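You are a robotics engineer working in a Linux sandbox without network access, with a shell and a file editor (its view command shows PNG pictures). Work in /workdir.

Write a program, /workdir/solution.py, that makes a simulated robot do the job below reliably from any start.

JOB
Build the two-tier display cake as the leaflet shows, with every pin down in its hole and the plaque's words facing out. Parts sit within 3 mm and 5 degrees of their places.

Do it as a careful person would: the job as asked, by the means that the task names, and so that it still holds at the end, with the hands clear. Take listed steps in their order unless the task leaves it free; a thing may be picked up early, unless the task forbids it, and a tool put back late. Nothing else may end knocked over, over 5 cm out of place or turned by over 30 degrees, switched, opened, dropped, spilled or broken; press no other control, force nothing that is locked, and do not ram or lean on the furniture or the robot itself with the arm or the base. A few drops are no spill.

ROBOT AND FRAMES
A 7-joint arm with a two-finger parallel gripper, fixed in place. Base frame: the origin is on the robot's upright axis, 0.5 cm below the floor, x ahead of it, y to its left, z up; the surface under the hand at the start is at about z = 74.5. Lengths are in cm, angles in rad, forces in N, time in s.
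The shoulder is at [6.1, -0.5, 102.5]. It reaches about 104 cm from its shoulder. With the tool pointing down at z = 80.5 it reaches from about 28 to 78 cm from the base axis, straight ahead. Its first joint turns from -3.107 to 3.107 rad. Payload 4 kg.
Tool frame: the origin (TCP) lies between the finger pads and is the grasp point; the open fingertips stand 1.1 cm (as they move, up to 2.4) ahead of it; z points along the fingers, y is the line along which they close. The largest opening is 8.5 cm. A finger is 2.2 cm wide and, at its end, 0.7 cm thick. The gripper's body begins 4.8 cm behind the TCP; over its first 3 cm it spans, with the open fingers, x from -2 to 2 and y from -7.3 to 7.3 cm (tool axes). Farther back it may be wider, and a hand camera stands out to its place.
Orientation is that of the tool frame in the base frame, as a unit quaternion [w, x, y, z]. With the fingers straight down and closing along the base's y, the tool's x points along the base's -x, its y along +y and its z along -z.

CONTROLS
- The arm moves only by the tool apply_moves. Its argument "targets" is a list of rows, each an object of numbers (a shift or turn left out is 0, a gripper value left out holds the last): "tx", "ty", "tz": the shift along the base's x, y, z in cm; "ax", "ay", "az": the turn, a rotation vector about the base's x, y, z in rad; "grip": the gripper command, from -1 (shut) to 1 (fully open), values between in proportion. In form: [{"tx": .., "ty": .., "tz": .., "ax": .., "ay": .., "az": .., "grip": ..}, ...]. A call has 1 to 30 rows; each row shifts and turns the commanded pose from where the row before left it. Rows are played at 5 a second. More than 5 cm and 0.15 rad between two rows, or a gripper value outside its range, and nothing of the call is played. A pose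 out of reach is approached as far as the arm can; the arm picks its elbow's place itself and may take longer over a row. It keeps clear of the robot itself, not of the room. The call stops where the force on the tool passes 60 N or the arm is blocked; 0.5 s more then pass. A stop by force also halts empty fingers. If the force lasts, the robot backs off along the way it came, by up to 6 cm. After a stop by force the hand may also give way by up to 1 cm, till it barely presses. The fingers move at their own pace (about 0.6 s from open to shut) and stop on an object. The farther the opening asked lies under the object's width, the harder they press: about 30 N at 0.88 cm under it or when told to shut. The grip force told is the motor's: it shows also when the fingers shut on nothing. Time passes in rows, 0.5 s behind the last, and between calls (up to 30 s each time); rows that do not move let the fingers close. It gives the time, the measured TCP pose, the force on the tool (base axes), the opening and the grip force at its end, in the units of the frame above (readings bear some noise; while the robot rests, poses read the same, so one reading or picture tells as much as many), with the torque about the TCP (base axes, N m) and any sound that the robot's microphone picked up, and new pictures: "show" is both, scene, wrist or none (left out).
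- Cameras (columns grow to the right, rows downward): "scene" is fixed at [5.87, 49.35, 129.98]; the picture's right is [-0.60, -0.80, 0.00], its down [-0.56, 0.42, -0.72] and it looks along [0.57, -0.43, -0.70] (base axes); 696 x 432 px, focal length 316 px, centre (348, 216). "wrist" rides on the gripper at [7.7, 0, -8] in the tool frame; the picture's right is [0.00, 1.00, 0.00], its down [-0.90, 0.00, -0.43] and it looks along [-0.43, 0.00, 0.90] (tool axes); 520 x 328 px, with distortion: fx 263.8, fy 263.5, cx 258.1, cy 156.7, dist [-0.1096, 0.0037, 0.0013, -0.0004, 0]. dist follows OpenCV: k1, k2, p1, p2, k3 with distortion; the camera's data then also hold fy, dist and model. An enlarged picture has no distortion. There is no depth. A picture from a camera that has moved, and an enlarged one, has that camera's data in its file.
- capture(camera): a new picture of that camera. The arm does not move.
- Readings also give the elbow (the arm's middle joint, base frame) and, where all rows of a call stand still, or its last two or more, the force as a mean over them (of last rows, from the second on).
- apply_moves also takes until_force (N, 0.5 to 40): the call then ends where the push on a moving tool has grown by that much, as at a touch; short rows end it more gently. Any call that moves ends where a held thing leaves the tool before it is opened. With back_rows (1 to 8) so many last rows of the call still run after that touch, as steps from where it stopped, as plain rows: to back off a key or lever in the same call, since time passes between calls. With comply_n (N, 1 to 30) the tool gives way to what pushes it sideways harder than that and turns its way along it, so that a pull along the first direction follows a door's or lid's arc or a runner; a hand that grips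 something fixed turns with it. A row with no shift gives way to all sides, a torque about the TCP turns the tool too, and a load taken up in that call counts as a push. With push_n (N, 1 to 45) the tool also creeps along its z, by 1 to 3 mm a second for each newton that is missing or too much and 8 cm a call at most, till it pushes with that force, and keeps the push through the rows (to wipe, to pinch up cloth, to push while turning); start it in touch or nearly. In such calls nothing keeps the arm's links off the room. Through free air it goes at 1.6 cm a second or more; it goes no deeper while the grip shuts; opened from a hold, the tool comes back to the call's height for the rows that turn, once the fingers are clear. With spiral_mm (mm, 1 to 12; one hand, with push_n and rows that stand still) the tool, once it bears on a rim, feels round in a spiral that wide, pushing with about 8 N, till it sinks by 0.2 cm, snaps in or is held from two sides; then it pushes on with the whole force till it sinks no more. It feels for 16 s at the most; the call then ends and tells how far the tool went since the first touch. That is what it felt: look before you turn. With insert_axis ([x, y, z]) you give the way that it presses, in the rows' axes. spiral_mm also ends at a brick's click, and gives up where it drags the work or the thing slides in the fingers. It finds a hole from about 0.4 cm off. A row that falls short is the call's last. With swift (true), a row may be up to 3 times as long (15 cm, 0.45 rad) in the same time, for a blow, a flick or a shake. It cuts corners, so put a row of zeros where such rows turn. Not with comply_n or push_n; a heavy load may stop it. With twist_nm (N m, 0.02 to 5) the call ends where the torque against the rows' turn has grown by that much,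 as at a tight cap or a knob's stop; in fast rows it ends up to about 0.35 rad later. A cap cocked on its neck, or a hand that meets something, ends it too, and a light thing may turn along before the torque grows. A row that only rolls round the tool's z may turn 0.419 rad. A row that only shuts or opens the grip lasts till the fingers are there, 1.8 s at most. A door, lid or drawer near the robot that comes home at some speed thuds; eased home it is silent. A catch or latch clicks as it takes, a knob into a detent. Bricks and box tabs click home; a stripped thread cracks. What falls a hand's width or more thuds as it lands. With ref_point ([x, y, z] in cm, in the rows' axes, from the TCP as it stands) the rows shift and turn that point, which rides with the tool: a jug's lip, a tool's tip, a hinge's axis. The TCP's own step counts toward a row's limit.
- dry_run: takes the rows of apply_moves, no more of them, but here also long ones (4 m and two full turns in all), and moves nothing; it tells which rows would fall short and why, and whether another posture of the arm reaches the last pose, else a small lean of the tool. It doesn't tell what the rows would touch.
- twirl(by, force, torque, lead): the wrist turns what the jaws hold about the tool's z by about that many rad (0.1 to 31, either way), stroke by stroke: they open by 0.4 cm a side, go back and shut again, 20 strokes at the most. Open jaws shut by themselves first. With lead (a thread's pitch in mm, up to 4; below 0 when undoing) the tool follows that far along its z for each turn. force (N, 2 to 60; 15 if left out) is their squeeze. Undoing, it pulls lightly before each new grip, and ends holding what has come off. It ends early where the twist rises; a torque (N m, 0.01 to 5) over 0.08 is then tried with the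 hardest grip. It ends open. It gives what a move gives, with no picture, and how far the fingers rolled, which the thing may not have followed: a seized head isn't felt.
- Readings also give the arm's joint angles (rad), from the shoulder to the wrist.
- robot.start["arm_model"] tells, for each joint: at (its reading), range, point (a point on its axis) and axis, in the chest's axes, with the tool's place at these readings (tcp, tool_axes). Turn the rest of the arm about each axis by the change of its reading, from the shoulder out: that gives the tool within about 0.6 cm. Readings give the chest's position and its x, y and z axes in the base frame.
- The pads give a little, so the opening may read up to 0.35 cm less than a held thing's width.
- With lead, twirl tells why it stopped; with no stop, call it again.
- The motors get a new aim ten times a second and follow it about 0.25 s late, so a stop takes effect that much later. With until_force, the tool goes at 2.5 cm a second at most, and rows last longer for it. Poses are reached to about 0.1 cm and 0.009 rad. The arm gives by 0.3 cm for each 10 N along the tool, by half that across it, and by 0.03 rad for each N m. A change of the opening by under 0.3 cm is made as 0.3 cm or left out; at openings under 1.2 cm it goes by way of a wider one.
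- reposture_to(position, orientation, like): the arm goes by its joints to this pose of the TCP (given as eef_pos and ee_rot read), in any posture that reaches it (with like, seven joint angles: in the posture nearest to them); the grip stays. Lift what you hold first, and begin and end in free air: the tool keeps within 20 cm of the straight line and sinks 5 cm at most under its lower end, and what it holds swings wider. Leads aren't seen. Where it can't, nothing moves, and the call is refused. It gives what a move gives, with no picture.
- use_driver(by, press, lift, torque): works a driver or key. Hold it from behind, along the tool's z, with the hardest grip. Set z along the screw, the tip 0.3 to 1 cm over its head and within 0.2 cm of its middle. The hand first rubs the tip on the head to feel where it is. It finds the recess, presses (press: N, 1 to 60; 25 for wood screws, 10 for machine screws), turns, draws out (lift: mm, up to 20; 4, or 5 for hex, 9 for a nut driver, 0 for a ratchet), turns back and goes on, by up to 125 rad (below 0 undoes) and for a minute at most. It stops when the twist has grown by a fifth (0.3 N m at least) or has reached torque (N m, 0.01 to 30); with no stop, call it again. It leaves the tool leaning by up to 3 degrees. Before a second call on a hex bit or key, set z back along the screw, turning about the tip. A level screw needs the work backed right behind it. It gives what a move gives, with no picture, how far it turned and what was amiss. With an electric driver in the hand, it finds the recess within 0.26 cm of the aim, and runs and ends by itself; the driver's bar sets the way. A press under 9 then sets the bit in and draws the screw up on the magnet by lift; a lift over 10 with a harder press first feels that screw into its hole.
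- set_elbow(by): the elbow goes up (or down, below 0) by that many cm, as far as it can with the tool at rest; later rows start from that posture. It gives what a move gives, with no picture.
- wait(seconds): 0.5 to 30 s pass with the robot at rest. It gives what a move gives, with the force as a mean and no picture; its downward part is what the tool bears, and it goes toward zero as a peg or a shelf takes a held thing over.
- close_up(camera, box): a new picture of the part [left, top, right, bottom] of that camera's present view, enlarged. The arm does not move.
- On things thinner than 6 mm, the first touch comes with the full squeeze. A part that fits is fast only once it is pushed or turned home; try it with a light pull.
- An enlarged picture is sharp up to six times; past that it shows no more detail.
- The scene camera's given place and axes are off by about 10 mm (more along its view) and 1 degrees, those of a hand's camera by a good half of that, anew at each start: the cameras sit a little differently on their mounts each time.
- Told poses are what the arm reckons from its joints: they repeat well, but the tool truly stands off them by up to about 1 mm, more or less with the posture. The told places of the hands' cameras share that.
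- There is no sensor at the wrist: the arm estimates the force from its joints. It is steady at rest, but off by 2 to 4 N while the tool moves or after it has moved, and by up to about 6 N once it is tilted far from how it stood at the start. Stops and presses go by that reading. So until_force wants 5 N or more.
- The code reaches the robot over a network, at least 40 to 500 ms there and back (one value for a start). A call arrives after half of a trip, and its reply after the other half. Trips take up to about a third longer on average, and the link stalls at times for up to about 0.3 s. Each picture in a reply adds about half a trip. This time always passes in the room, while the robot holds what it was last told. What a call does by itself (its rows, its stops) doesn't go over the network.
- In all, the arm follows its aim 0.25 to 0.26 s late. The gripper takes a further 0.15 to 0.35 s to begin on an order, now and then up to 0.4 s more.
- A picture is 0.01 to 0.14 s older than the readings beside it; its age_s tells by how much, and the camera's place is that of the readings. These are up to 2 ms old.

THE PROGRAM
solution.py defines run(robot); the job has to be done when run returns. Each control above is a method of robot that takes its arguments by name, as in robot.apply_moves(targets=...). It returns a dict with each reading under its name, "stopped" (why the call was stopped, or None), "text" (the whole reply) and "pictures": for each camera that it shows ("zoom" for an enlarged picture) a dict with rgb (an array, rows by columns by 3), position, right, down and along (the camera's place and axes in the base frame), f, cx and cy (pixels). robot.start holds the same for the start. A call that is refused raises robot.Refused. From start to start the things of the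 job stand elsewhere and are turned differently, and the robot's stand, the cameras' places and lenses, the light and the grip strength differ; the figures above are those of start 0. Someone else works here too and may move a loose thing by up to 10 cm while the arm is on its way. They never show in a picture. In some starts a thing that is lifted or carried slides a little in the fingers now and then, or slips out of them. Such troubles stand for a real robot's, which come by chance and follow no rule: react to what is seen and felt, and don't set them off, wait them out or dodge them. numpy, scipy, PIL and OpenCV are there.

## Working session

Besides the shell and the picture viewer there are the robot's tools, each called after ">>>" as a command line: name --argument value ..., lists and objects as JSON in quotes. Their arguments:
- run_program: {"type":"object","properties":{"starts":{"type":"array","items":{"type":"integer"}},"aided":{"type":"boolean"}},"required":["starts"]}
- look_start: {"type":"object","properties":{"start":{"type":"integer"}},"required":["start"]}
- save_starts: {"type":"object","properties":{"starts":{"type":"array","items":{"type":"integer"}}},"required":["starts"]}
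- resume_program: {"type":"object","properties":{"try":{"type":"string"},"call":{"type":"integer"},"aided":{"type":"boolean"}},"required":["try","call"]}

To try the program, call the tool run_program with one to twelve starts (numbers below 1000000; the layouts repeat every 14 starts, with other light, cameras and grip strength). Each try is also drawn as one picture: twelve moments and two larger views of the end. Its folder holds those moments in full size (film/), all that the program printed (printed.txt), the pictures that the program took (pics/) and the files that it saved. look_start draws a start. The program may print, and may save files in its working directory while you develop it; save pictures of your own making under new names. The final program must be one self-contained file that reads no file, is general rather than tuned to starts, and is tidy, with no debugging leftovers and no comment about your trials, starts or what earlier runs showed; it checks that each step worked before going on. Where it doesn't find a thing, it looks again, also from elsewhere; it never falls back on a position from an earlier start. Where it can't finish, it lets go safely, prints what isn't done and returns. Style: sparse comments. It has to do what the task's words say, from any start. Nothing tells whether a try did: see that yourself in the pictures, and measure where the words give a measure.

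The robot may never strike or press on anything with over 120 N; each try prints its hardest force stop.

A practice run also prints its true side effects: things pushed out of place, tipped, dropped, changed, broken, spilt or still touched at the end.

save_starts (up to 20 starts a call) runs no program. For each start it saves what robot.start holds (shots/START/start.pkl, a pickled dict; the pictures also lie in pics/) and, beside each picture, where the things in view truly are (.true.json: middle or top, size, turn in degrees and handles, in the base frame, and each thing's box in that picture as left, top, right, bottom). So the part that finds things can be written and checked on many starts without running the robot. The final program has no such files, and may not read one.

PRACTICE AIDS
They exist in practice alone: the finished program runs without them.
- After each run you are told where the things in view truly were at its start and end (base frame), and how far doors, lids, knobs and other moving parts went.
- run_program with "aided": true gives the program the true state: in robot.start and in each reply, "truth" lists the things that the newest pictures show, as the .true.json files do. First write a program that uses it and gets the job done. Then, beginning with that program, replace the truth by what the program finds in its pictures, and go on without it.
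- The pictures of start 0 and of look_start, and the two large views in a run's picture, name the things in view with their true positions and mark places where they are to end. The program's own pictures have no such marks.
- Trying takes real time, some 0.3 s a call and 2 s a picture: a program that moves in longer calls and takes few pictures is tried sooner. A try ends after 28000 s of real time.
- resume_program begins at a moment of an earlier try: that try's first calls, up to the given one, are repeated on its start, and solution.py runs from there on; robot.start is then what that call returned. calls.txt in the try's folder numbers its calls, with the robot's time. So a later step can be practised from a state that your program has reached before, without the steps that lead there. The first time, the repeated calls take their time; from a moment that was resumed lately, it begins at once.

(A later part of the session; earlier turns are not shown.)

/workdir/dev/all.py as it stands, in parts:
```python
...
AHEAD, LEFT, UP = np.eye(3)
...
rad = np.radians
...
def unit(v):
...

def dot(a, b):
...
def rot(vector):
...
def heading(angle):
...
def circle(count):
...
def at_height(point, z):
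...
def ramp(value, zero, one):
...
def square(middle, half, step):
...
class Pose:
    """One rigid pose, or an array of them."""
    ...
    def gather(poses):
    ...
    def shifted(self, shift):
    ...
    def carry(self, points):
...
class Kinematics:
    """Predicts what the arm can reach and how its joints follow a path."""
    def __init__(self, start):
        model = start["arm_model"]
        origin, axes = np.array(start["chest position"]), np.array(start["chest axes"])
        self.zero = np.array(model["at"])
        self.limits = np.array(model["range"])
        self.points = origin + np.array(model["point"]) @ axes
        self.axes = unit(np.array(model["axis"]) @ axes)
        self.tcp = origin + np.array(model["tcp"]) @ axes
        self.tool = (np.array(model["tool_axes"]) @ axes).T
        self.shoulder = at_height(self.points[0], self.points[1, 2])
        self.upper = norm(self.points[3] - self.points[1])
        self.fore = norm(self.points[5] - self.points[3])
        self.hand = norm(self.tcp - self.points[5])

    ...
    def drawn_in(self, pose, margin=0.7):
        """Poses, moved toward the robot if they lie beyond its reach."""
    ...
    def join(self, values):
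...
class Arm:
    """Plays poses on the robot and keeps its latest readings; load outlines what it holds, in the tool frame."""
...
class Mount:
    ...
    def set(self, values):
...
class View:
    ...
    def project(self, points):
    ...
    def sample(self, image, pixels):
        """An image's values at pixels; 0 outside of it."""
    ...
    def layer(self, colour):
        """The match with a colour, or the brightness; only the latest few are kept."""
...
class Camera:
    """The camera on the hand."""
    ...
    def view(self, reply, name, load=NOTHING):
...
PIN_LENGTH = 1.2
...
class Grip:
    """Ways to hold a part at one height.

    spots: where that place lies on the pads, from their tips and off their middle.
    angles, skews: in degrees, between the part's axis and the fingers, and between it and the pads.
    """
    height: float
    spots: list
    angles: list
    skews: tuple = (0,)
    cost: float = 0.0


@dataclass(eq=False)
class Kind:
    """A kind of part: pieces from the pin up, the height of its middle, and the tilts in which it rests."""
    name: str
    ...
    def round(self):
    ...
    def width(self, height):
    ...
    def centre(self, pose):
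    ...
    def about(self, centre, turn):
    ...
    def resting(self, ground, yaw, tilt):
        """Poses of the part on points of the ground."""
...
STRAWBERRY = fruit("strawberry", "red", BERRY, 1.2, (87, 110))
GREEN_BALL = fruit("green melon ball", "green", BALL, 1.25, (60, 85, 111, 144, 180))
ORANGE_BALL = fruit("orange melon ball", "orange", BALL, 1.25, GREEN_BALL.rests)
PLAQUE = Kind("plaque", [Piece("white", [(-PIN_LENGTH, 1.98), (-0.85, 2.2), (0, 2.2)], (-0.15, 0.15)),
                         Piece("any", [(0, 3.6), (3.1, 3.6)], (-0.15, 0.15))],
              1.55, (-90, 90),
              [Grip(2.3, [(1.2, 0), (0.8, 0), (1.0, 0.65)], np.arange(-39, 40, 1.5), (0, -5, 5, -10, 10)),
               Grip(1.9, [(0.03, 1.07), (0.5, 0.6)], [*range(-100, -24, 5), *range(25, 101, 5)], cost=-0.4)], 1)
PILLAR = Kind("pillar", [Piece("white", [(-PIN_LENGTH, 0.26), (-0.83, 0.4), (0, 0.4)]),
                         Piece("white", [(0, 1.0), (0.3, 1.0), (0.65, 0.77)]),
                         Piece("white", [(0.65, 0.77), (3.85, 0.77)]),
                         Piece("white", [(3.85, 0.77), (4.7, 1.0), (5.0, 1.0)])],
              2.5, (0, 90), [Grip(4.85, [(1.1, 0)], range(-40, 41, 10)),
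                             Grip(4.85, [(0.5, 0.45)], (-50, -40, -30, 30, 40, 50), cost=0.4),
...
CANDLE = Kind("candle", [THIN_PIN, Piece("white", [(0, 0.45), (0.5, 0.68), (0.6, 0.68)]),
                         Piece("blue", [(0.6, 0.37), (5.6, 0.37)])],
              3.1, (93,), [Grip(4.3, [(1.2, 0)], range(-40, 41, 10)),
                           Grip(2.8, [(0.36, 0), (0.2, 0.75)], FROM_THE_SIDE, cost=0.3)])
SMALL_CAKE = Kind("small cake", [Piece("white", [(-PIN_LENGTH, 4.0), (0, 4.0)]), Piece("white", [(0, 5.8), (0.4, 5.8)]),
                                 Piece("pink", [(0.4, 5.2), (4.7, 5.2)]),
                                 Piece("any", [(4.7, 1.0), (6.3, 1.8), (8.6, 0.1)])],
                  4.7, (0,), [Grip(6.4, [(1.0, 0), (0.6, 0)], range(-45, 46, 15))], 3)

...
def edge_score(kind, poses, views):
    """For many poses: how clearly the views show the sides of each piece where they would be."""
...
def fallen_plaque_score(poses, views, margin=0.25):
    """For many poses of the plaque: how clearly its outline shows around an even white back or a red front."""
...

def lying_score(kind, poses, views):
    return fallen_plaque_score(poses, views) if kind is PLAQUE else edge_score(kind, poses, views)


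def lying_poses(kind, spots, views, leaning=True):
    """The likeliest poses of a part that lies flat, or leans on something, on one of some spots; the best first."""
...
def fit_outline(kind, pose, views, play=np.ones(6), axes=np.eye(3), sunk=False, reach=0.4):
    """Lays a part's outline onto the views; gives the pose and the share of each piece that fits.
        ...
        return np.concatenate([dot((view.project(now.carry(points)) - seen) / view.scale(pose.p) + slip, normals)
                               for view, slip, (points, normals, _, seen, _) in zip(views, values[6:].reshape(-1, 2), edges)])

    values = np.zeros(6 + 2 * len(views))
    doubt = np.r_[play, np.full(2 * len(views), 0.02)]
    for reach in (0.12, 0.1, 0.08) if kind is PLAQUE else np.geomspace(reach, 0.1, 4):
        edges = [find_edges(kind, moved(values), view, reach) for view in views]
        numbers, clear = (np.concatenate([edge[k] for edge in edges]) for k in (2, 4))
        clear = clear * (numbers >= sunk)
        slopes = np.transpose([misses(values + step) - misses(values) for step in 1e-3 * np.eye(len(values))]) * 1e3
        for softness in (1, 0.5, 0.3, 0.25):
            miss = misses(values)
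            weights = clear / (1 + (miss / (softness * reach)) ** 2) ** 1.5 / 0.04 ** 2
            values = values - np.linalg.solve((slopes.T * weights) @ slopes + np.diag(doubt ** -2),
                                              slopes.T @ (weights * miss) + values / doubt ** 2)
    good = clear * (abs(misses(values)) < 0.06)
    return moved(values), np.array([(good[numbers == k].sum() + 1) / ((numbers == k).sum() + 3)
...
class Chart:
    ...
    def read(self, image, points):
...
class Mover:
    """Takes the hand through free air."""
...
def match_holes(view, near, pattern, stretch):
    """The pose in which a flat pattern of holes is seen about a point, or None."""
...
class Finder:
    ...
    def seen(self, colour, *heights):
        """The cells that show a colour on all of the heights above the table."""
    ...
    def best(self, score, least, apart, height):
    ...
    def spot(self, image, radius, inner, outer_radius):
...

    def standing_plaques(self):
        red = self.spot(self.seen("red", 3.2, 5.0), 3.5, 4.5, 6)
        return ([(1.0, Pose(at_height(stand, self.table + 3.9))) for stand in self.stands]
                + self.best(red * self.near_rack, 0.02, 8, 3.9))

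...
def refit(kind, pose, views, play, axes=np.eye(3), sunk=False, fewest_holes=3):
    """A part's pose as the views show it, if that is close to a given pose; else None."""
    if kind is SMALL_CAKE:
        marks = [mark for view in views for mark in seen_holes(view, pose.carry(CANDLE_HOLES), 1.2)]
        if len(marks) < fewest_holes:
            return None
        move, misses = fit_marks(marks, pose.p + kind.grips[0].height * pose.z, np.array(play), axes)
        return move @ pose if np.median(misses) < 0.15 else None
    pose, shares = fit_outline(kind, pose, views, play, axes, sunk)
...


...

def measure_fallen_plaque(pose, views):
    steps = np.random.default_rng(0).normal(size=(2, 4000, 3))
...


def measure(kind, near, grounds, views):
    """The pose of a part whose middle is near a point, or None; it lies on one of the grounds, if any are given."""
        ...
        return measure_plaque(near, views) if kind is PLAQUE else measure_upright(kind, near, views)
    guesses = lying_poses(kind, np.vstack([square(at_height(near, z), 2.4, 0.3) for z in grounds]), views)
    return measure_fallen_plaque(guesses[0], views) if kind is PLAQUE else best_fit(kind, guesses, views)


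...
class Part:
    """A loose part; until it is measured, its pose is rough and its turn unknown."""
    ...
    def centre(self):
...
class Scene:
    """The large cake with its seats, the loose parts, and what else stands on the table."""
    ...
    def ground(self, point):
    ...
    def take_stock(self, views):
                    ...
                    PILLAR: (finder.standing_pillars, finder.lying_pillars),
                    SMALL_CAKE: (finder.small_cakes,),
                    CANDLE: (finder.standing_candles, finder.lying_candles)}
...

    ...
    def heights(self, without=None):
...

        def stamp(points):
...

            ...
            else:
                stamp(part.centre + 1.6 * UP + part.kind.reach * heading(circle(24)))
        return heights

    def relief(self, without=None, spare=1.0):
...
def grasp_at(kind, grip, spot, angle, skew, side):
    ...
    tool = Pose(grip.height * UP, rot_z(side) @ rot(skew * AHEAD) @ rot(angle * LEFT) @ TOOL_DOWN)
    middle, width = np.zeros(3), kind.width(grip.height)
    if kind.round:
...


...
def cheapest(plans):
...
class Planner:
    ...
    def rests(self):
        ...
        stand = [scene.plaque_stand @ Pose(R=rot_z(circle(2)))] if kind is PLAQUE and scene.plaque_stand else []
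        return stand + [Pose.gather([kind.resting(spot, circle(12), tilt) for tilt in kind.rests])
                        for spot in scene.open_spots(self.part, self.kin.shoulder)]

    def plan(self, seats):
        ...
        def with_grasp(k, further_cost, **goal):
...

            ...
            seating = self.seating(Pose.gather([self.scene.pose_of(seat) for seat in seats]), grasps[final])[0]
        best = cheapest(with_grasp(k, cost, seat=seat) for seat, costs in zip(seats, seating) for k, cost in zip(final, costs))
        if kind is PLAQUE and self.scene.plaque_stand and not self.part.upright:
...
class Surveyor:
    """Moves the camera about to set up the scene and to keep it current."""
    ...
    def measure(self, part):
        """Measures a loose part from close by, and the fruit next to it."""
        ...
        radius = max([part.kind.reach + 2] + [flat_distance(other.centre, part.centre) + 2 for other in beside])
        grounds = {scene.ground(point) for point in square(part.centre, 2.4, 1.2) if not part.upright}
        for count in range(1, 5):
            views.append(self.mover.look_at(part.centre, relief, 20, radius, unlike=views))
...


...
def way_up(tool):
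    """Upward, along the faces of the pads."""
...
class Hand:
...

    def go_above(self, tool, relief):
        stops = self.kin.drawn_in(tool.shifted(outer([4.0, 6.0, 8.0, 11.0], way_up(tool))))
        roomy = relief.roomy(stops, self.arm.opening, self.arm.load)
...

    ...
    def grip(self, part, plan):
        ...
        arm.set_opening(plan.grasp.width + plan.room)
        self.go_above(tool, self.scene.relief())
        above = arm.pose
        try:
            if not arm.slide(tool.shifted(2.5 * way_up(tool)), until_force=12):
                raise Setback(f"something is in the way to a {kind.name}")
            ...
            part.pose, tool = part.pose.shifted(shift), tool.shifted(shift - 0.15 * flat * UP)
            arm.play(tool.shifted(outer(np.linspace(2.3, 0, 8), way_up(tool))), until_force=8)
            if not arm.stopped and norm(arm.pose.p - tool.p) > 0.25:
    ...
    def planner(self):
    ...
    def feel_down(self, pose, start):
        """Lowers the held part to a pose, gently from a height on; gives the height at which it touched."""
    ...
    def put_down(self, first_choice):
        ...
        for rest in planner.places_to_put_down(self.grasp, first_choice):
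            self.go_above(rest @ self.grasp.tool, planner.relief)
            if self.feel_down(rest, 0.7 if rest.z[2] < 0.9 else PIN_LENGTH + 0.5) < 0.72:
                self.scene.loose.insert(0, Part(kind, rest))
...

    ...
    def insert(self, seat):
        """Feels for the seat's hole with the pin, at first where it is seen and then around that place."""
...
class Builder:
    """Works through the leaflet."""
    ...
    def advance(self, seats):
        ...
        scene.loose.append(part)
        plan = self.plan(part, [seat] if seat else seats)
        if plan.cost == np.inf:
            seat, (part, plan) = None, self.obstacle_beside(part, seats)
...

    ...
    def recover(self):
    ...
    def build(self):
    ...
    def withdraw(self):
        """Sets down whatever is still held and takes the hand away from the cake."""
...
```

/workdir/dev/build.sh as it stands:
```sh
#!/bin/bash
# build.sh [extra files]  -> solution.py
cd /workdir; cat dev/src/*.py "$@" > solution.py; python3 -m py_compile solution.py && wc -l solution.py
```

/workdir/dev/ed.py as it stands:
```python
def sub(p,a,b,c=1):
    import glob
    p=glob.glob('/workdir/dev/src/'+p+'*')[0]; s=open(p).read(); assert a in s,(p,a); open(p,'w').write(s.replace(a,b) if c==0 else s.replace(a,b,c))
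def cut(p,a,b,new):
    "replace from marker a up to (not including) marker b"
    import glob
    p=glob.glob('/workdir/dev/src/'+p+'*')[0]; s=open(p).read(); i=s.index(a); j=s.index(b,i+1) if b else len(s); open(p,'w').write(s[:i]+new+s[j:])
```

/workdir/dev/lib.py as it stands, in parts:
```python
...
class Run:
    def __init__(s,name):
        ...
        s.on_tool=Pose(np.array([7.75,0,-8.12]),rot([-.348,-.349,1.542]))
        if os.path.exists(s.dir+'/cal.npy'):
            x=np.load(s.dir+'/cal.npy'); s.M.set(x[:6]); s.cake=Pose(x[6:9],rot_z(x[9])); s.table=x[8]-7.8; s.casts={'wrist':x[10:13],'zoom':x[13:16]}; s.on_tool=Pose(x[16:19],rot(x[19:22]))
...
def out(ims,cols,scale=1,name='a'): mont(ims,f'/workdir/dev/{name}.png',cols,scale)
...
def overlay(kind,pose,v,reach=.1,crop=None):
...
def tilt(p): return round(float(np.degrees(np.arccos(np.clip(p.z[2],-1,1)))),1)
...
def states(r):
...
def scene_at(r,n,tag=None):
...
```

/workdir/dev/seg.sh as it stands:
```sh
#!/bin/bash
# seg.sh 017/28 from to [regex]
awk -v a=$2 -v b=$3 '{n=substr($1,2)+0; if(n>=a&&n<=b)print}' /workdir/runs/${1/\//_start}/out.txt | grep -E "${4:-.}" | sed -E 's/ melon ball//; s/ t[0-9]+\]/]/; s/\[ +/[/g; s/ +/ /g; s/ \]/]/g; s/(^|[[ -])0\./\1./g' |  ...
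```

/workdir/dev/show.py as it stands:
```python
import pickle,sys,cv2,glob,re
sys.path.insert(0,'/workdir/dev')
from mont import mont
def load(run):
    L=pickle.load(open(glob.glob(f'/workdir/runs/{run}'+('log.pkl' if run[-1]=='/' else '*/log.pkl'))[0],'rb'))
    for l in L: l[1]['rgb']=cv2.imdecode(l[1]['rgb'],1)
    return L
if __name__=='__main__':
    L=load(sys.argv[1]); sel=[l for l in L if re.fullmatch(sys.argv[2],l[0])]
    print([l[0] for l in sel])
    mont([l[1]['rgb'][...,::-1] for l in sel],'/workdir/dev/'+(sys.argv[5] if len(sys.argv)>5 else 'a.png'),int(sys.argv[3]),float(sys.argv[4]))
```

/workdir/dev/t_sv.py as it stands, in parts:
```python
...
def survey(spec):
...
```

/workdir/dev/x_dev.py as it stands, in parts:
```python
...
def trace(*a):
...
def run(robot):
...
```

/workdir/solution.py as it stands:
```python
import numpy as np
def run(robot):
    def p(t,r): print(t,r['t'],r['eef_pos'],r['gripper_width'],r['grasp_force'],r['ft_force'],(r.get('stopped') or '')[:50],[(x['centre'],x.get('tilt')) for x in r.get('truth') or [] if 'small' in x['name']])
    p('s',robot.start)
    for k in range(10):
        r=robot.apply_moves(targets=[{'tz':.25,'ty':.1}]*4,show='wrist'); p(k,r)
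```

```bash
cd /workdir && cat > dev/mkresume.py <<'E'
"mkresume.py RUN n [extra harness] : builds solution.py that goes on from the scene known at call n of RUN"
from lib import *
import base64,zlib,subprocess
r=Run(sys.argv[1].replace('/','_start')); n=int(sys.argv[2]); S=[s for s in states(r) if s['n']<=n]; s=dict(S[-1]); s['maps']=[x['maps'] for x in S if x['maps']][-1]; s['cake0']=S[0]['cake']
data=base64.b64encode(zlib.compress(pickle.dumps((s,{k:r.start[k] for k in('arm_model','chest position','chest axes')},np.load(r.dir+'/cal.npy')))))
code='''
import base64,zlib
def xrun(robot):
    s,st,x=pickle.loads(zlib.decompress(base64.b64decode(%r)))
    robot.start={**robot.wait(seconds=0.5),**st}; robot.start['pictures']=robot.capture(camera='wrist')['pictures']
    arm=Arm(robot); cam=Camera(robot,arm); sv=Surveyor(Mover(arm,cam,Kinematics(robot.start)))
    cam.mount.set(x[:6]); cam.casts={'wrist':x[10:13],'zoom':x[13:16]}; cam.on_tool=Pose(x[16:19],rot(x[19:22]))
    sc=sv.scene=Scene(Pose(*s['cake0']),s['leaflet'] and Pose(*s['leaflet'])); sc.cake=Pose(*s['cake']); m=s['maps']
    sc.racks,sc.furniture,b=[cv2.imdecode(x,0)/8. for x in m[1]]; sc.bare=b>0; sc.known_top=m[2]
    for seat,f in zip(sc.seats,s['filled']): seat.filled=f
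    K={k.name:k for k in (PLAQUE,STRAWBERRY,GREEN_BALL,ORANGE_BALL,PILLAR,CANDLE,SMALL_CAKE)}
    sc.loose=[Part(K[k],Pose(*p),me) for k,p,me in s['loose']]
    trace('scene',sv); b=Builder(sv); xbefore(b)
    try: b.recover(); b.build()
    except Setback as e: print('Stopped',e)
    finally: b.withdraw()
def xbefore(b): pass
'''%data
open('/tmp/x.py','w').write(open('/workdir/dev/x_dev.py').read()+code+''.join(open(f).read() for f in sys.argv[3:]))
subprocess.run(['/workdir/dev/build.sh','/tmp/x.py'])
E
cd dev && python3 - <<'E'
from ed import *
sub('40_','4.7, (0,), [Grip(6.4, [(1.0, 0), (0.6, 0)], range(-45, 46, 15))], 3)','4.7, (0, 100), [Grip(6.4, [(1.0, 0), (0.6, 0)], range(-60, 61, 15))], 3)')
sub('72_','''    def standing_plaques(self):''','''    def tipped_small_cakes(self):
        finds = self.best(self.spot(self.seen("pink", 7.0), 3.5, 6, 8) * self.off_leaflet, 0.15, 11, 5.0)
        return [(score, Pose(find.p, rot(rad(100) * LEFT))) for score, find in finds]

    def standing_plaques(self):''')
sub('76_','(finder.small_cakes,)','(finder.small_cakes, finder.tipped_small_cakes)')
sub('74_','''    if kind is SMALL_CAKE:
        marks =''','''    if kind is SMALL_CAKE and pose.z[2] > 0.5:
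        marks =''')
sub('40_','clear = clear * (numbers >= sunk)','clear = clear * (numbers >= (sunk or kind is SMALL_CAKE))')
sub('74_','''    if kind is SMALL_CAKE:
        top = next''','''    if kind is SMALL_CAKE and not grounds:
        top = next''')
sub('74_','''    guesses = lying_poses(kind, np.vstack([square(at_height(near, z), 2.4, 0.3) for z in grounds]), views)
''','''    reach = 4.5 if kind is SMALL_CAKE else 2.4
    guesses = lying_poses(kind, np.vstack([square(at_height(near, z), reach, 0.3) for z in grounds]), views)
''')
sub('80_','''        return stand + [Pose.gather([kind.resting(spot, circle(12), tilt) for tilt in kind.rests])''','''        tilts = [0] if kind is SMALL_CAKE else kind.rests
        return stand + [Pose.gather([kind.resting(spot, circle(12), tilt) for tilt in tilts])''')
sub('90_','''        plan = self.plan(part, [seat] if seat else seats)
''','''        if kind is SMALL_CAKE and not part.upright:
            seats = []
        plan = self.plan(part, [seat] if seat else seats)
''')
sub('90_','''            if self.feel_down(rest, 0.7 if rest.z[2] < 0.9 else PIN_LENGTH + 0.5) < 0.72:''','''            touch = self.feel_down(rest, 0.7 if rest.z[2] < 0.9 else PIN_LENGTH + 0.5)
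            if touch < (1.6 if kind is SMALL_CAKE else 0.72):''')
E
cd ..; python3 dev/mkresume.py 029/55 609; tail -3 runs/031_start55/calls.txt
```

```text
2329 solution.py
617 1302.6 s apply_moves
618 1304.2 s apply_moves
619 1305.8 s apply_moves
```

```bash
cd /workdir/dev && python3 - <<'E'
from ed import *
sub('76_','''                stamp(part.centre + 1.6 * UP + part.kind.reach * heading(circle(24)))''','''                top = part.centre + (7.0 if part.kind is SMALL_CAKE else 1.6) * UP
                stamp(top + part.kind.reach * heading(circle(24)))''')
E
cd ..; python3 dev/mkresume.py 029/55 609
```

```text
2330 solution.py
```

>>> resume_program --try "031_start55" --call 619 --aided true

```text
start 55: the program ran to its end; ended at 1854 s after 281 calls; force stops 0; side effects: none; picture: runs/032_start55/film.png
truly, at the start (base frame, cm): large display cake middle [52.9, 21.7, 78.6], turned -78.0 degrees; wax strawberry middle [32.9, 56.6, 76.1], turned -107.0 degrees; green melon ball middle [30.8, 59.6, 76.2], turned 10.0 degrees; orange melon ball middle [60.1, 38.8, 76.5], turned 73.0 degrees; wax strawberry middle [35.5, 43.1, 76.1], turned 89.0 degrees; green melon ball middle [34.7, 66.0, 75.7], turned 156.0 degrees; orange melon ball middle [49.4, 35.1, 76.2], turned -177.0 degrees; wax strawberry middle [30.8, 24.4, 76.0], turned 21.0 degrees; green melon ball middle [69.8, 43.3, 75.7], turned -174.0 degrees; orange melon ball middle [28.9, 44.9, 75.7], turned 57.0 degrees; cake pillar middle [37.5, 9.2, 77.8], turned -93.0 degrees; cake pillar middle [42.2, -30.5, 77.8], turned 9.0 degrees; cake pillar middle [36.4, -1.5, 77.8], turned 61.0 degrees; small display cake middle [64.3, -1.2, 79.6], turned -163.0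 degrees; birthday candle middle [49.4, -16.7, 79.2], turned 112.0 degrees; birthday candle middle [46.7, 2.1, 79.2], turned 112.0 degrees
truly, at the end (base frame, cm): large display cake middle [52.9, 21.7, 78.6], turned -78.0 degrees; green melon ball middle [50.3, 28.2, 83.1], turned -49.0 degrees; orange melon ball middle [58.9, 25.4, 83.1], turned 67.0 degrees; wax strawberry middle [55.1, 28.4, 83.4], turned -93.0 degrees; green melon ball middle [59.9, 20.7, 83.1], turned -136.0 degrees; cake pillar middle [56.4, 22.4, 84.2], turned -52.0 degrees; small display cake middle [55.6, -7.5, 79.8], turned 91.0 degrees; birthday candle middle [49.4, -16.7, 79.2], turned 112.0 degrees; birthday candle middle [48.5, -2.2, 79.2], turned 112.0 degrees; birthday candle middle [50.2, -6.4, 79.2], turned 112.0 degrees; birthday candle middle [51.8, -11.3, 79.3], turned 124.0 degrees; birthday candle middle [53.7, -14.9, 79.2], turned 112.0 degrees; wax fruit stand middle [46.9, 46.7, 75.8], turned -84.0 degrees
[57 p27 t1408] SETBACK a small cake is not where it was seen
[112 p53 t1514] SETBACK a small cake is not where it was seen
[168 p79 t1629] SETBACK a small cake is not where it was seen
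[224 p105 t1741] SETBACK a small cake is not where it was seen
[279 p131 t1844] SETBACK a small cake is not where it was seen
[281 p131 t1854] END 13 real 281 cpu 80
```

```bash
cd /workdir && grep -o "small\[[^]]*\]" runs/032_start55/out.txt | tr '\n' ' '; cat > /tmp/t.py <<'E'
import sys; sys.path.insert(0,'/workdir/dev')
from t_sv import *
r,sc,V,F=survey('032/55:110')
for f in (F.small_cakes,F.tipped_small_cakes): print([(round(float(s),2),p.p.round(1).tolist()) for s,p in sorted(f(),key=lambda x:-x[0])[:6]])
V=[r.view(i) for i in (50,51,52,53)]; part=[p for p in sc.loose if p.kind is SMALL_CAKE][0]; print(part.centre,part.upright)
g=lying_poses(SMALL_CAKE,np.vstack([square(at_height(part.centre,z),4.5,.3) for z in [sc.table]]),V[:3])
print(SMALL_CAKE.centre(g[:3]),[tilt(x) for x in g[:3]])
p,sh=fit_outline(SMALL_CAKE,g[0],V[:3]); print(sh,SMALL_CAKE.centre(p),tilt(p))
out([overlay(SMALL_CAKE,p,v) for v in V],2,1)
E
python3 /tmp/t.py
```

```text
small[56.  -7.7 80.5] small[56.5 -8.2 79.6] small[56.5 -8.2 79.6] small[56.3 -9.7 80.5] small[56.  -7.7 80.5] []
[(0.59, [56.5, -8.2, 79.6])]
[56.54 -8.21 79.63] False
[[ 56.24 -11.21  82.09]
 [ 55.64 -12.11  82.09]
 [ 54.74 -12.71  82.09]] [44.0, 58.0, 44.0]
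[0.33 0.18 0.01 0.21] [ 56.28 -11.12  82.1 ] 44.0
```

View /workdir/dev/a.png

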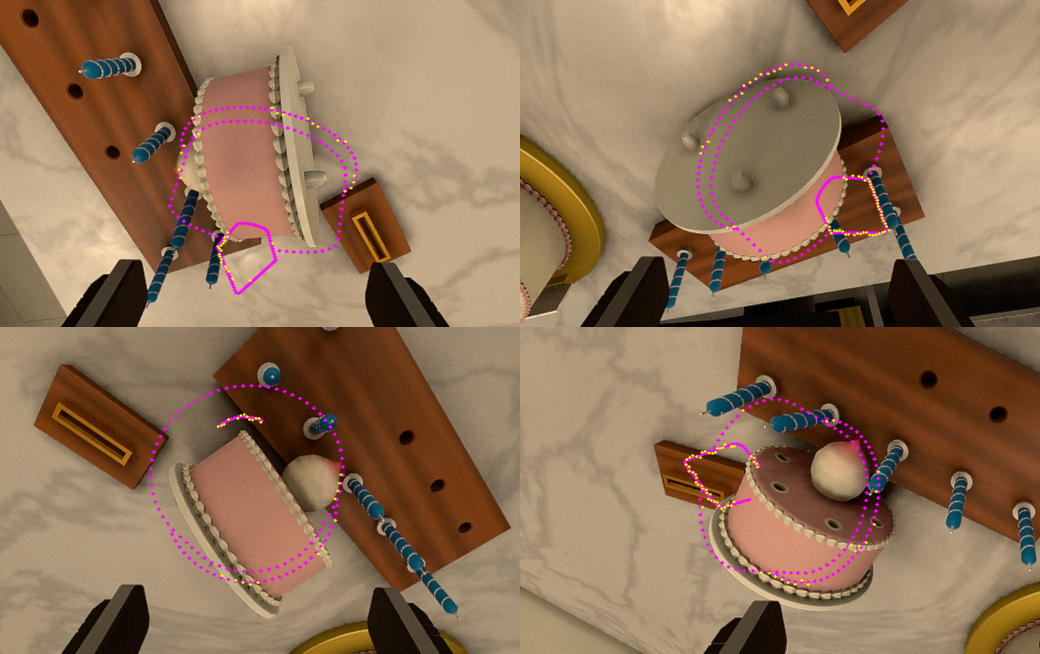

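```bash
cd /workdir/dev && python3 - <<'E'
from ed import *
sub('80_','''        tilts = [0] if kind is SMALL_CAKE else kind.rests
''','')
sub('80_','for tilt in tilts])','for tilt in kind.rests])')
sub('90_','''        if kind is SMALL_CAKE and not part.upright:
            seats = []
''','')
sub('80_','''        best = cheapest(with_grasp(k, cost, seat=seat)''','''        if kind is SMALL_CAKE and not self.part.upright:  # its turn is known only once it stands
            seats = []
        best = cheapest(with_grasp(k, cost, seat=seat)''')
sub('40_','''    cost: float = 0.0


@dataclass(eq=False)
class Kind''','''    cost: float = 0.0
    width: float = None


@dataclass(eq=False)
class Kind''')
sub('80_','np.zeros(3), kind.width(grip.height)','np.zeros(3), grip.width or kind.width(grip.height)')
sub('40_','''[Grip(6.4, [(1.0, 0), (0.6, 0)], range(-60, 61, 15))], 3)''','''[Grip(6.4, [(1.0, 0), (0.6, 0)], range(-60, 61, 15)),
                                  Grip(2.45, [(-4.1, 0)], (0,), (-90, 90), cost=0.5, width=4.9)], 3)''')
sub('40_','''def lying_score(kind, poses, views):
    return fallen_plaque_score(poses, views) if kind is PLAQUE else edge_score(kind, poses, views)
''','''def tipped_cake_score(poses, views):
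    """For many poses of the small cake: how well pink shows on its icing and not on its piping and plate."""
    outward, total = heading(circle(16)), 0
    for view in views:
        for radius, height, normal, icing in ((5, 1.3, outward, 1), (5, 3.9, outward, 1), (4.4, 4.7, UP, 0.5),
                                              (5.2, 0.7, outward, -0.5), (5.2, 4.6, outward, -1),
                                              (5.8, 0.2, outward, -0.5), (5, 0, -UP, -1)):
            ring = at_height(radius * outward, height)
            points = poses.carry(ring)
            facing = ramp(dot(unit(view.origin - points), poses.carry(ring + normal) - points), 0, 0.3)
            pixels = view.project(points)
            fits = view.sample(view.layer("icing"), pixels) - 0.5 * view.sample(view.layer("plain"), pixels) * (icing < 0)
            total = total + icing * (facing * fits).mean(1)
    return total / len(views)


def lying_score(kind, poses, views, margin=0.25):
    if kind is PLAQUE:
        return fallen_plaque_score(poses, views, margin)
    return tipped_cake_score(poses, views) if kind is SMALL_CAKE else edge_score(kind, poses, views)
''')
sub('30_','''    "wood":''','''    "icing": (-50, 22, 0.15, 0.55, 0.25, 9),
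    "wood":''')
cut('74_','def measure_fallen_plaque','def measure(','''def measure_fallen(kind, pose, views):
    """Refines a rough pose of the plaque or the small cake by trying ever smaller changes."""
    steps = np.random.default_rng(0).normal(size=(2, 4000, 3))
    for size in (0.25, 0.18, 0.12, 0.08, 0.05):
        guesses = kind.about(kind.centre(pose) + size * steps[0], pose.R @ rot(size * steps[1] * [0.25, 0.6, 0.4]))
        scores = lying_score(kind, guesses, views, max(size, 0.08))
        pose = guesses[scores.argmax()]
    trace("fallen", scores.max())
    return refit(kind, pose, views, [0.1, 0.1, 0.1, 0.02, 0.02, 0.02]) if scores.max() > 0.4 else None


''')
sub('74_','measure_fallen_plaque(guesses[0], views) if kind is PLAQUE else','measure_fallen(kind, guesses[0], views) if kind in (PLAQUE, SMALL_CAKE) else')
sub('74_','''    reach = 4.5 if kind is SMALL_CAKE else 2.4
''','''    reach = 4.0 if kind is SMALL_CAKE else 2.4
''')
sub('74_','reach, 0.3) for z in grounds','reach, reach / 8) for z in grounds')
E
cd ..; cat > /tmp/t.py <<'E'
import sys; sys.path.insert(0,'/workdir/dev')
from lib import *
import lib
lib.trace=print
r=Run('032_start55'); sc,_=scene_at(r,110); ims=[]
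for a in (50,76,102):
  V=[r.view(i) for i in range(a,a+4)]; part=[p for p in sc.loose if p.kind is SMALL_CAKE][0]; t=time.time()
  g=lying_poses(SMALL_CAKE,np.vstack([square(at_height(part.centre,z),4,.5) for z in [sc.table]]),V[:3])
  print(SMALL_CAKE.centre(g[0]),[tilt(x) for x in g[:3]],time.time()-t)
  lib.refit=lambda k,p,*a:p
  q=measure_fallen(SMALL_CAKE,g[0],V[:3]); print(q.p+3.7*q.z,tilt(q))
  p,sh=fit_outline(SMALL_CAKE,q,V[:3],[0.1, 0.1, 0.1, 0.02, 0.02, 0.02]); print(sh,p.p+3.7*p.z,tilt(p))
  ims+=[overlay(SMALL_CAKE,p,v) for v in V]
out(ims[:4],2,1)
E
python3 /tmp/t.py
```

```text
[55.04 -7.71 79.8 ] [100.0, 100.0, 100.0] 1.800029993057251
fallen 1.1608366252822644
[55.84 -7.21 79.82] 100.7
[0.01 0.51 0.23 0.18] [55.77 -7.21 79.61] 99.2
[55.04 -7.71 79.8 ] [100.0, 100.0, 100.0] 1.7462010383605957
fallen 1.152663514220784
[55.88 -7.2  79.78] 101.1
[0.01 0.48 0.26 0.18] [55.73 -7.24 79.62] 98.9
[55.04 -7.71 79.8 ] [100.0, 100.0, 100.0] 1.8441197872161865
fallen 1.2357869335590952
[55.81 -7.31 79.89] 99.9
[0.02 0.55 0.14 0.38] [55.86 -7.38 79.69] 100.3
```

View /workdir/dev/a.png

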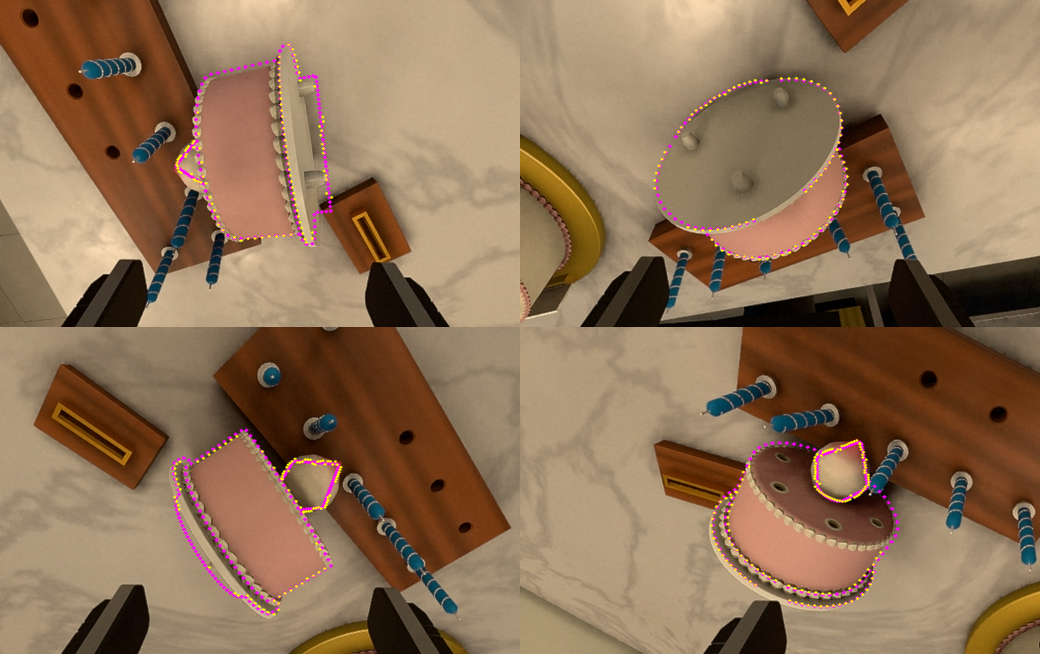

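```bash
cd /workdir/dev && python3 - <<'E'
from ed import *
sub('40_','clear = clear * (numbers >= (sunk or kind is SMALL_CAKE))','clear = clear * (numbers >= sunk)')
sub('40_','Grip(2.45,','Grip(2.4,'); sub('40_','width=4.9','width=4.8')
sub('74_','''    if kind is SMALL_CAKE and pose.z[2] > 0.5:
''','''    if kind is SMALL_CAKE and pose.z[2] < 0.8:
        trace("tipped", tipped_cake_score(pose[None], views))
        return pose if tipped_cake_score(pose[None], views)[0] > 0.45 else None
    if kind is SMALL_CAKE:
''')
E
cd ..; python3 dev/mkresume.py 029/55 609
```

```text
2354 solution.py
```

>>> resume_program --try "031_start55" --call 619 --aided true

```text
start 55: the program ran to its end; ended at 1910 s after 308 calls; force stops 0; side effects: none; picture: runs/033_start55/film.png
truly, at the start (base frame, cm): large display cake middle [52.9, 21.7, 78.6], turned -78.0 degrees; wax strawberry middle [32.9, 56.6, 76.1], turned -107.0 degrees; green melon ball middle [30.8, 59.6, 76.2], turned 10.0 degrees; orange melon ball middle [60.1, 38.8, 76.5], turned 73.0 degrees; wax strawberry middle [35.5, 43.1, 76.1], turned 89.0 degrees; green melon ball middle [34.7, 66.0, 75.7], turned 156.0 degrees; orange melon ball middle [49.4, 35.1, 76.2], turned -177.0 degrees; wax strawberry middle [30.8, 24.4, 76.0], turned 21.0 degrees; green melon ball middle [69.8, 43.3, 75.7], turned -174.0 degrees; orange melon ball middle [28.9, 44.9, 75.7], turned 57.0 degrees; cake pillar middle [37.5, 9.2, 77.8], turned -93.0 degrees; cake pillar middle [42.2, -30.5, 77.8], turned 9.0 degrees; cake pillar middle [36.4, -1.5, 77.8], turned 61.0 degrees; small display cake middle [64.3, -1.2, 79.6], turned -163.0 degrees; birthday candle middle [49.4, -16.7, 79.2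], turned 112.0 degrees; birthday candle middle [46.7, 2.1, 79.2], turned 112.0 degrees
truly, at the end (base frame, cm): large display cake middle [52.9, 21.7, 78.6], turned -78.0 degrees; wax strawberry middle [57.7, 16.4, 83.4], turned 27.0 degrees; green melon ball middle [50.3, 28.2, 83.1], turned -49.0 degrees; orange melon ball middle [58.9, 25.4, 83.1], turned 67.0 degrees; wax strawberry middle [55.1, 28.4, 83.4], turned -93.0 degrees; green melon ball middle [59.9, 20.7, 83.1], turned -136.0 degrees; cake pillar middle [56.4, 22.4, 84.2], turned -52.0 degrees; cake pillar middle [50.5, 24.3, 84.2], turned -161.0 degrees; small display cake middle [70.7, -3.8, 79.8], turned 19.0 degrees; wax fruit stand middle [46.9, 46.7, 75.8], turned -84.0 degrees
[57 p27 t1406] SETBACK a small cake is not where it was seen
[137 p57 t1569] SETBACK something is in the way to a small cake
[193 p83 t1678] SETBACK a small cake is not where it was seen
[250 p108 t1792] SETBACK something is in the way to a small cake
[307 p133 t1904] SETBACK something is in the way to a small cake
[308 p133 t1910] END 13 real 315 cpu 70
```

```bash
cd /workdir; W=190 dev/seg.sh 033/55 0 330 | grep -vE "set_elbow|track|stock|candle" | head -60
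```

```text
[2 p1] scene [52.79 21.78 82.48] -167.9 candl[46.5 2.3 80.1]; candl[48.3 -2. 80.1]; candl[50. -6.2 80.1]; candl[49.5 -16.5 80.1]; candl[51.8 -10.7 80.1]; candl[53.5 -15. 80.1]
[57 p27] SETBACK a small cake is not where it was seen
[110 p52] fallen 1.1607153933594325
[110 p52] tipped [1.16]
[110 p52] measured small cake [54.9 -7.51 79.66] tilt 100.5 <true [-.26 -.24 -.04] tilt 100> 3
[110 p52] plan cost 10.78 lean 12 gamma -0 skew -90 gc 5.64 room 1.3 HOP [72.36 -5.46 80.75] tilt 100.0
[115 p53] tipped [1.09]
[115 p53] last look [. . .]
[117 p53] squeeze .3 5.04 18.1
[119 p53] squeeze .42 5.04 23.5
[119 p53] gripped 5.04 4.8 23.5 [.09 .02 -.03]
[121 p54] tipped [1.02]
[121 p54] in hand small cake [54.96 -7.49 83.71] tilt 100.3 <true [-.21 -.26 -.09] tilt 100> [. . .] [. . .]
[124 p54] felt [.02 .04 -.36] True F[1.4 -1.4 .5]
[132 p57] fallen 1.2607974758832925
[132 p57] tipped [1.26]
[132 p57] measured small cake [69.33 -1.8 79.77] tilt 99.7 <true [.08 .05 -.13] tilt 100> 3
[132 p57] plan cost 4.23 lean 55 gamma 45 skew 0 gc .00 room 1.3 HOP [32.29 62.29 76.01] tilt .0
[136 p57] STOP stopped in row 5: the force on the tool changed by as much as was asked; the commanded pose now lies on the row's line, as far along as the tool got [68.07, .61, 84.31] F[.5 2
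[137 p57] SETBACK something is in the way to a small cake
[193 p83] SETBACK a small cake is not where it was seen
[246 p108] fallen 1.306873146786173
[246 p108] tipped [1.31]
[246 p108] measured small cake [69.5 -2.16 79.83] tilt 98.0 <true [.01 -.08 -.17] tilt 100> 3
[246 p108] plan cost 4.02 lean 53 gamma 45 skew 0 gc .00 room 1.3 HOP [32.04 61.79 76.01] tilt .0
[249 p108] STOP stopped in row 5: the force on the tool changed by as much as was asked; the commanded pose now lies on the row's line, as far along as the tool got [68.12, .19, 84.17] F[1. 
[250 p108] SETBACK something is in the way to a small cake
[303 p133] fallen 1.299883418728991
[303 p133] tipped [1.3]
[303 p133] measured small cake [69.85 -2.58 79.68] tilt 99.7 <true [-.03 .05 -.05] tilt 100> 3
[303 p133] plan cost 4.31 lean 55 gamma 45 skew 0 gc .00 room 1.3 HOP [31.04 62.54 76.01] tilt .0
[306 p133] STOP stopped in row 5: the force on the tool changed by as much as was asked; the commanded pose now lies on the row's line, as far along as the tool got [69.19, .14, 84.24] F[.6 
[307 p133] SETBACK something is in the way to a small cake
[308 p133] END 13 real 315 cpu 70
```

```bash
cd /workdir/dev && python3 - <<'E'
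from ed import *
sub('90_','''    def go_above(self, tool, relief):
        stops = self.kin.drawn_in(tool.shifted(outer([4.0, 6.0, 8.0, 11.0], way_up(tool))))''','''    def go_above(self, tool, way, relief):
        stops = self.kin.drawn_in(tool.shifted(outer([4.0, 6.0, 8.0, 11.0], way)))''')
sub('90_','''        self.go_above(tool, self.scene.relief())
''','''        overhung = kind is SMALL_CAKE and not part.upright
        way = unit(way_up(tool) - overhung * tool.z)
        self.go_above(tool, way, self.scene.relief())
''')
sub('90_','tool.shifted(2.5 * way_up(tool))','tool.shifted(2.5 * way)')
sub('90_','np.linspace(2.3, 0, 8), way_up(tool))','np.linspace(2.3, 0, 8), way)')
sub('90_','''            self.go_above(rest @ self.grasp.tool, planner.relief)
''','''            tool = rest @ self.grasp.tool
            self.go_above(tool, way_up(tool), planner.relief)
''')
sub('40_','width=4.8','width=5.0')
sub('74_','''    if kind is SMALL_CAKE and not grounds:
        top = next(filter(None, (match_holes(view, near, CANDLE_HOLES, 0.08) for view in views)), None)
        return top and refit(kind, kind.about(top.p, top.R), views, [1, 1, 0.3, 0.02, 0.02, 1])
''','''    if kind is SMALL_CAKE:
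        top = next(filter(None, (match_holes(view, near, CANDLE_HOLES, 0.08) for view in views)), None)
        pose = top and refit(kind, kind.about(top.p, top.R), views, [1, 1, 0.3, 0.02, 0.02, 1])
        if pose or len(views) < 4:
            return pose
''')
sub('85_','''        grounds = {scene.ground(point) for point in square(part.centre, 2.4, 1.2) if not part.upright}
''','''        may_lie = part.kind is SMALL_CAKE or not part.upright
        grounds = {scene.ground(point) for point in square(part.centre, 2.4, 1.2) if may_lie}
''')
E
cd ..; python3 dev/mkresume.py 029/55 609; grep -n close_up runs/033_start55/calls.txt | tail -22 | head -8
```

```text
2360 solution.py
670:670 1394.3 s close_up
672:672 1397.9 s close_up
674:674 1401.3 s close_up
676:676 1406.2 s close_up
725:725 1494.5 s close_up
727:727 1499.0 s close_up
729:729 1503.5 s close_up
734:734 1523.0 s close_up
```

>>> resume_program --try "031_start55" --call 619 --aided true

```text
start 55: the program ran to its end; ended at 2432 s after 600 calls; force stops 0; side effects: none; picture: runs/034_start55/film.png
truly, at the start (base frame, cm): large display cake middle [52.9, 21.7, 78.6], turned -78.0 degrees; wax strawberry middle [32.9, 56.6, 76.1], turned -107.0 degrees; green melon ball middle [30.8, 59.6, 76.2], turned 10.0 degrees; orange melon ball middle [60.1, 38.8, 76.5], turned 73.0 degrees; wax strawberry middle [35.5, 43.1, 76.1], turned 89.0 degrees; green melon ball middle [34.7, 66.0, 75.7], turned 156.0 degrees; orange melon ball middle [49.4, 35.1, 76.2], turned -177.0 degrees; wax strawberry middle [30.8, 24.4, 76.0], turned 21.0 degrees; green melon ball middle [69.8, 43.3, 75.7], turned -174.0 degrees; orange melon ball middle [28.9, 44.9, 75.7], turned 57.0 degrees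; cake pillar middle [37.5, 9.2, 77.8], turned -93.0 degrees; cake pillar middle [42.2, -30.5, 77.8], turned 9.0 degrees; cake pillar middle [36.4, -1.5, 77.8], turned 61.0 degrees; small display cake middle [64.3, -1.2, 79.6], turned -163.0 degrees; birthday candle middle [49.4, -16.7, 79.2], turned 112.0 degrees; birthday candle middle [46.7, 2.1, 79.2], turned 112.0 degrees
truly, at the end (base frame, cm): large display cake middle [52.9, 21.7, 78.6], turned -78.0 degrees; wax strawberry middle [57.7, 16.4, 83.4], turned 27.0 degrees; green melon ball middle [50.3, 28.2, 83.1], turned -49.0 degrees; orange melon ball middle [59.0, 25.4, 83.1], turned 67.0 degrees; wax strawberry middle [46.0, 20.2, 83.4], turned 89.0 degrees; green melon ball middle [48.6, 16.1, 83.1], turned -61.0 degrees; orange melon ball middle [53.2, 14.6, 83.1], turned 11.0 degrees; wax strawberry middle [55.1, 28.4, 83.4], turned -93.0 degrees; green melon ball middle [60.0, 20.7, 83.1], turned -136.0 degrees; orange melon ball middle [46.7, 25.0, 83.1], turned 23.0 degrees; cake pillar middle [56.5, 22.4, 84.2], turned -51.0 degrees; cake pillar middle [50.6, 24.3, 84.2], turned -161.0 degrees; cake pillar middle [51.9, 18.2, 84.2], turned 44.0 degrees; small display cake middle [53.0, 21.6, 91.3], turned 42.0 degrees; birthday candle middle [53.8, 18.0, 94.6], turned 170.0 degrees; birthday candle middle [56.5, 20.5, 94.6], turned -176.0 degrees
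[229 p79 t1768] SETBACK a candle has been moved
[322 p113 t1927] SETBACK a candle has been moved
[416 p147 t2082] SETBACK a candle does not go into its seat
[504 p181 t2243] SETBACK a candle does not go into its seat
[593 p215 t2404] SETBACK a candle does not go into its seat
[600 p215 t2432] END 18 real 865 cpu 66
```

```bash
cd /workdir; W=190 dev/seg.sh 034/55 0 330 | grep -vE "set_elbow|track|stock|tipped|fallen|squeeze" | head -50
```

```text
[2 p1] scene [52.79 21.78 82.48] -167.9 candl[46.5 2.3 80.1]; candl[48.3 -2. 80.1]; candl[50. -6.2 80.1]; candl[49.5 -16.5 80.1]; candl[51.8 -10.7 80.1]; candl[53.5 -15. 80.1]
[57 p27] measured small cake [54.81 -7.53 79.75] tilt 99.9 <true [-.17 -.21 -.12] tilt 100> 4
[57 p27] plan cost 10.69 lean 12 gamma -0 skew 90 gc 5.64 room 1.3 HOP [72.36 2.3 80.75] tilt 100.0
[61 p28] last look [. . .]
[63 p28] gripped 4.99 5.0 20.5 [.06 -.06 -.07]
[65 p29] in hand small cake [54.77 -7.56 83.71] tilt 99.9 <true [-.12 -.18 -.08] tilt 100> [. . .] [. . .]
[68 p29] felt [.03 .02 -.32] True F[. -.9 .]
[79 p33] measured small cake [70.35 -1.78 79.7] tilt 100.7 <true [-.07 -.36 -.09] tilt 100> 4
[79 p33] plan cost 3.53 lean 56 gamma 45 skew 0 gc .00 room 1.3 HOP [70.04 -1.71 76.01] tilt .0
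[84 p34] last look [. . .]
[86 p34] gripped 3.56 3.5 18.9 [-.02 -.01 .01]
[88 p35] in hand small cake [70.32 -1.74 83.69] tilt 100.5 <true [-.03 -.3 -.07] tilt 100> [. . .] [. . .]
[91 p35] felt [-. -.02 -.33] True F[.1 1.4 .5]
[98 p37] measured small cake [70.26 -1.82 80.71] tilt .2 <true [.04 -.18 -.11] tilt 0> 2
[98 p37] plan cost .08 lean 15 gamma 15 skew 0 gc .00 room 1.3 seat [. . 5.13]
[103 p38] last look [-. . .]
[105 p38] gripped 3.43 3.5 19.7 [.01 -.01 .03]
[107 p39] in hand small cake [70.22 -1.81 84.7] tilt .3 <true [.08 -.19 -.1] tilt 0> [.02 -.01 .] [-.03 .07 .01]
[116 p43] in hand small cake [52.74 21.75 99.19] tilt .1 <true [.06 -.05 -.09] tilt 0> [.03 -. .02] [-.06 .11 .12]
[118 p43] felt [.04 . 1.01] True F[.2 -.2 -2.9]
[127 p47] in hand small cake [52.77 21.76 99.53] tilt .3 <true [.03 -.05 -.13] tilt 0> [.03 -. .01] [-.05 .14 .12]
[129 p47] felt [-.01 .02 .12] True F[.1 -.7 -1.8]
[130 p47] press [.01 . .09] F[-.7 -.8 9.1]
[133 p48] seated True small cake [52.75 21.77 92.3] tilt .0 <true [.05 -.07 -.] tilt 0> [-.01 -.02 .09]
[137 p50] measured candle [46.66 2.21 80.3] tilt .2 <true [.04 -.12 -.15] tilt 0> 2
[137 p50] plan cost .04 lean 10 gamma 10 skew 0 gc .00 room 1.3 seat [-3.2 1.85 9.83]
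[141 p51] last look [-. -.01 -.01]
[143 p51] gripped .81 .7 40.0 [.05 .05 .]
[145 p52] in hand candle [46.64 2.06 84.13] tilt .5 <true [.06 -.07 .02] tilt 0> [.02 -.01 .09] [.28 .02 -.05]
[148 p54] in hand candle [56.29 20.71 102.44] tilt .2 <true [.11 -.11 .01] tilt 0> [.01 -. .07] [.35 . -.06]
[150 p54] felt [.02 .03 .09] True F[.8 -.7 2.5]
[151 p54] press [-.01 -.01 .08] F[.5 -1.5 8.8]
[154 p55] seated True candle [56.19 20.67 95.52] tilt .0 <true [.11 -.17 .03] tilt 1> [-.01 .01 .08]
[158 p57] measured candle [48.39 -2.06 80.26] tilt .5 <true [1.01 -14.65 -.11] tilt 0> 2
[158 p57] plan cost .03 lean 10 gamma 10 skew 0 gc .00 room 1.3 seat [-. -3.7 9.83]
[162 p58] last look [.02 .01 -.01]
[164 p58] gripped .81 .7 40.1 [.13 -.01 -.01]
[166 p59] in hand candle [48.33 -2.09 84.3] tilt .7 <true [1.06 -14.62 -4.15] tilt 0> [.01 -.01 .04] [-.1 .03 .02]
[169 p59] reposture_to [.52 .57 .04 .92 -.02 1.65 -1.84]
[172 p61] in hand candle [51.86 25.45 102.44] tilt .3 <true [4.44 -4.95 -6.89] tilt 1> [.01 -. .07] [-.04 .03 .01]
[174 p61] felt [.07 .01 .08] True F[-.8 -2.3 1.9]
[175 p61] press [-.01 .03 .09] F[.6 -1.6 8.5]
[178 p62] seated True candle [51.95 25.42 95.51] tilt .0 <true [4.35 -4.82 .04] tilt 1> [-.01 -.01 .13]
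[182 p64] measured candle [50.16 -6.28 80.26] tilt .1 <true [-.76 -10.43 -.11] tilt 0> 2
[182 p64] plan cost .09 lean 10 gamma 10 skew 0 gc .00 room 1.3 seat [3.2 1.85 9.83]
[186 p65] last look [-.01 -.03 -.]
[188 p65] gripped .81 .7 39.1 [-.01 .06 .03]
[190 p66] in hand candle [50.14 -6.32 84.22] tilt .3 <true [-.74 -10.38 -4.07] tilt 0> [-. -.01 -.02] [.14 .03 -.02]
[193 p68] in hand candle [49.98 19.28 102.49] tilt .3 <true [6.33 1.32 -6.94] tilt 1> [. -. .02] [.28 .01 -.05]
[195 p68] felt [. .03 .12] True F[-.8 -.6 1.3]
```

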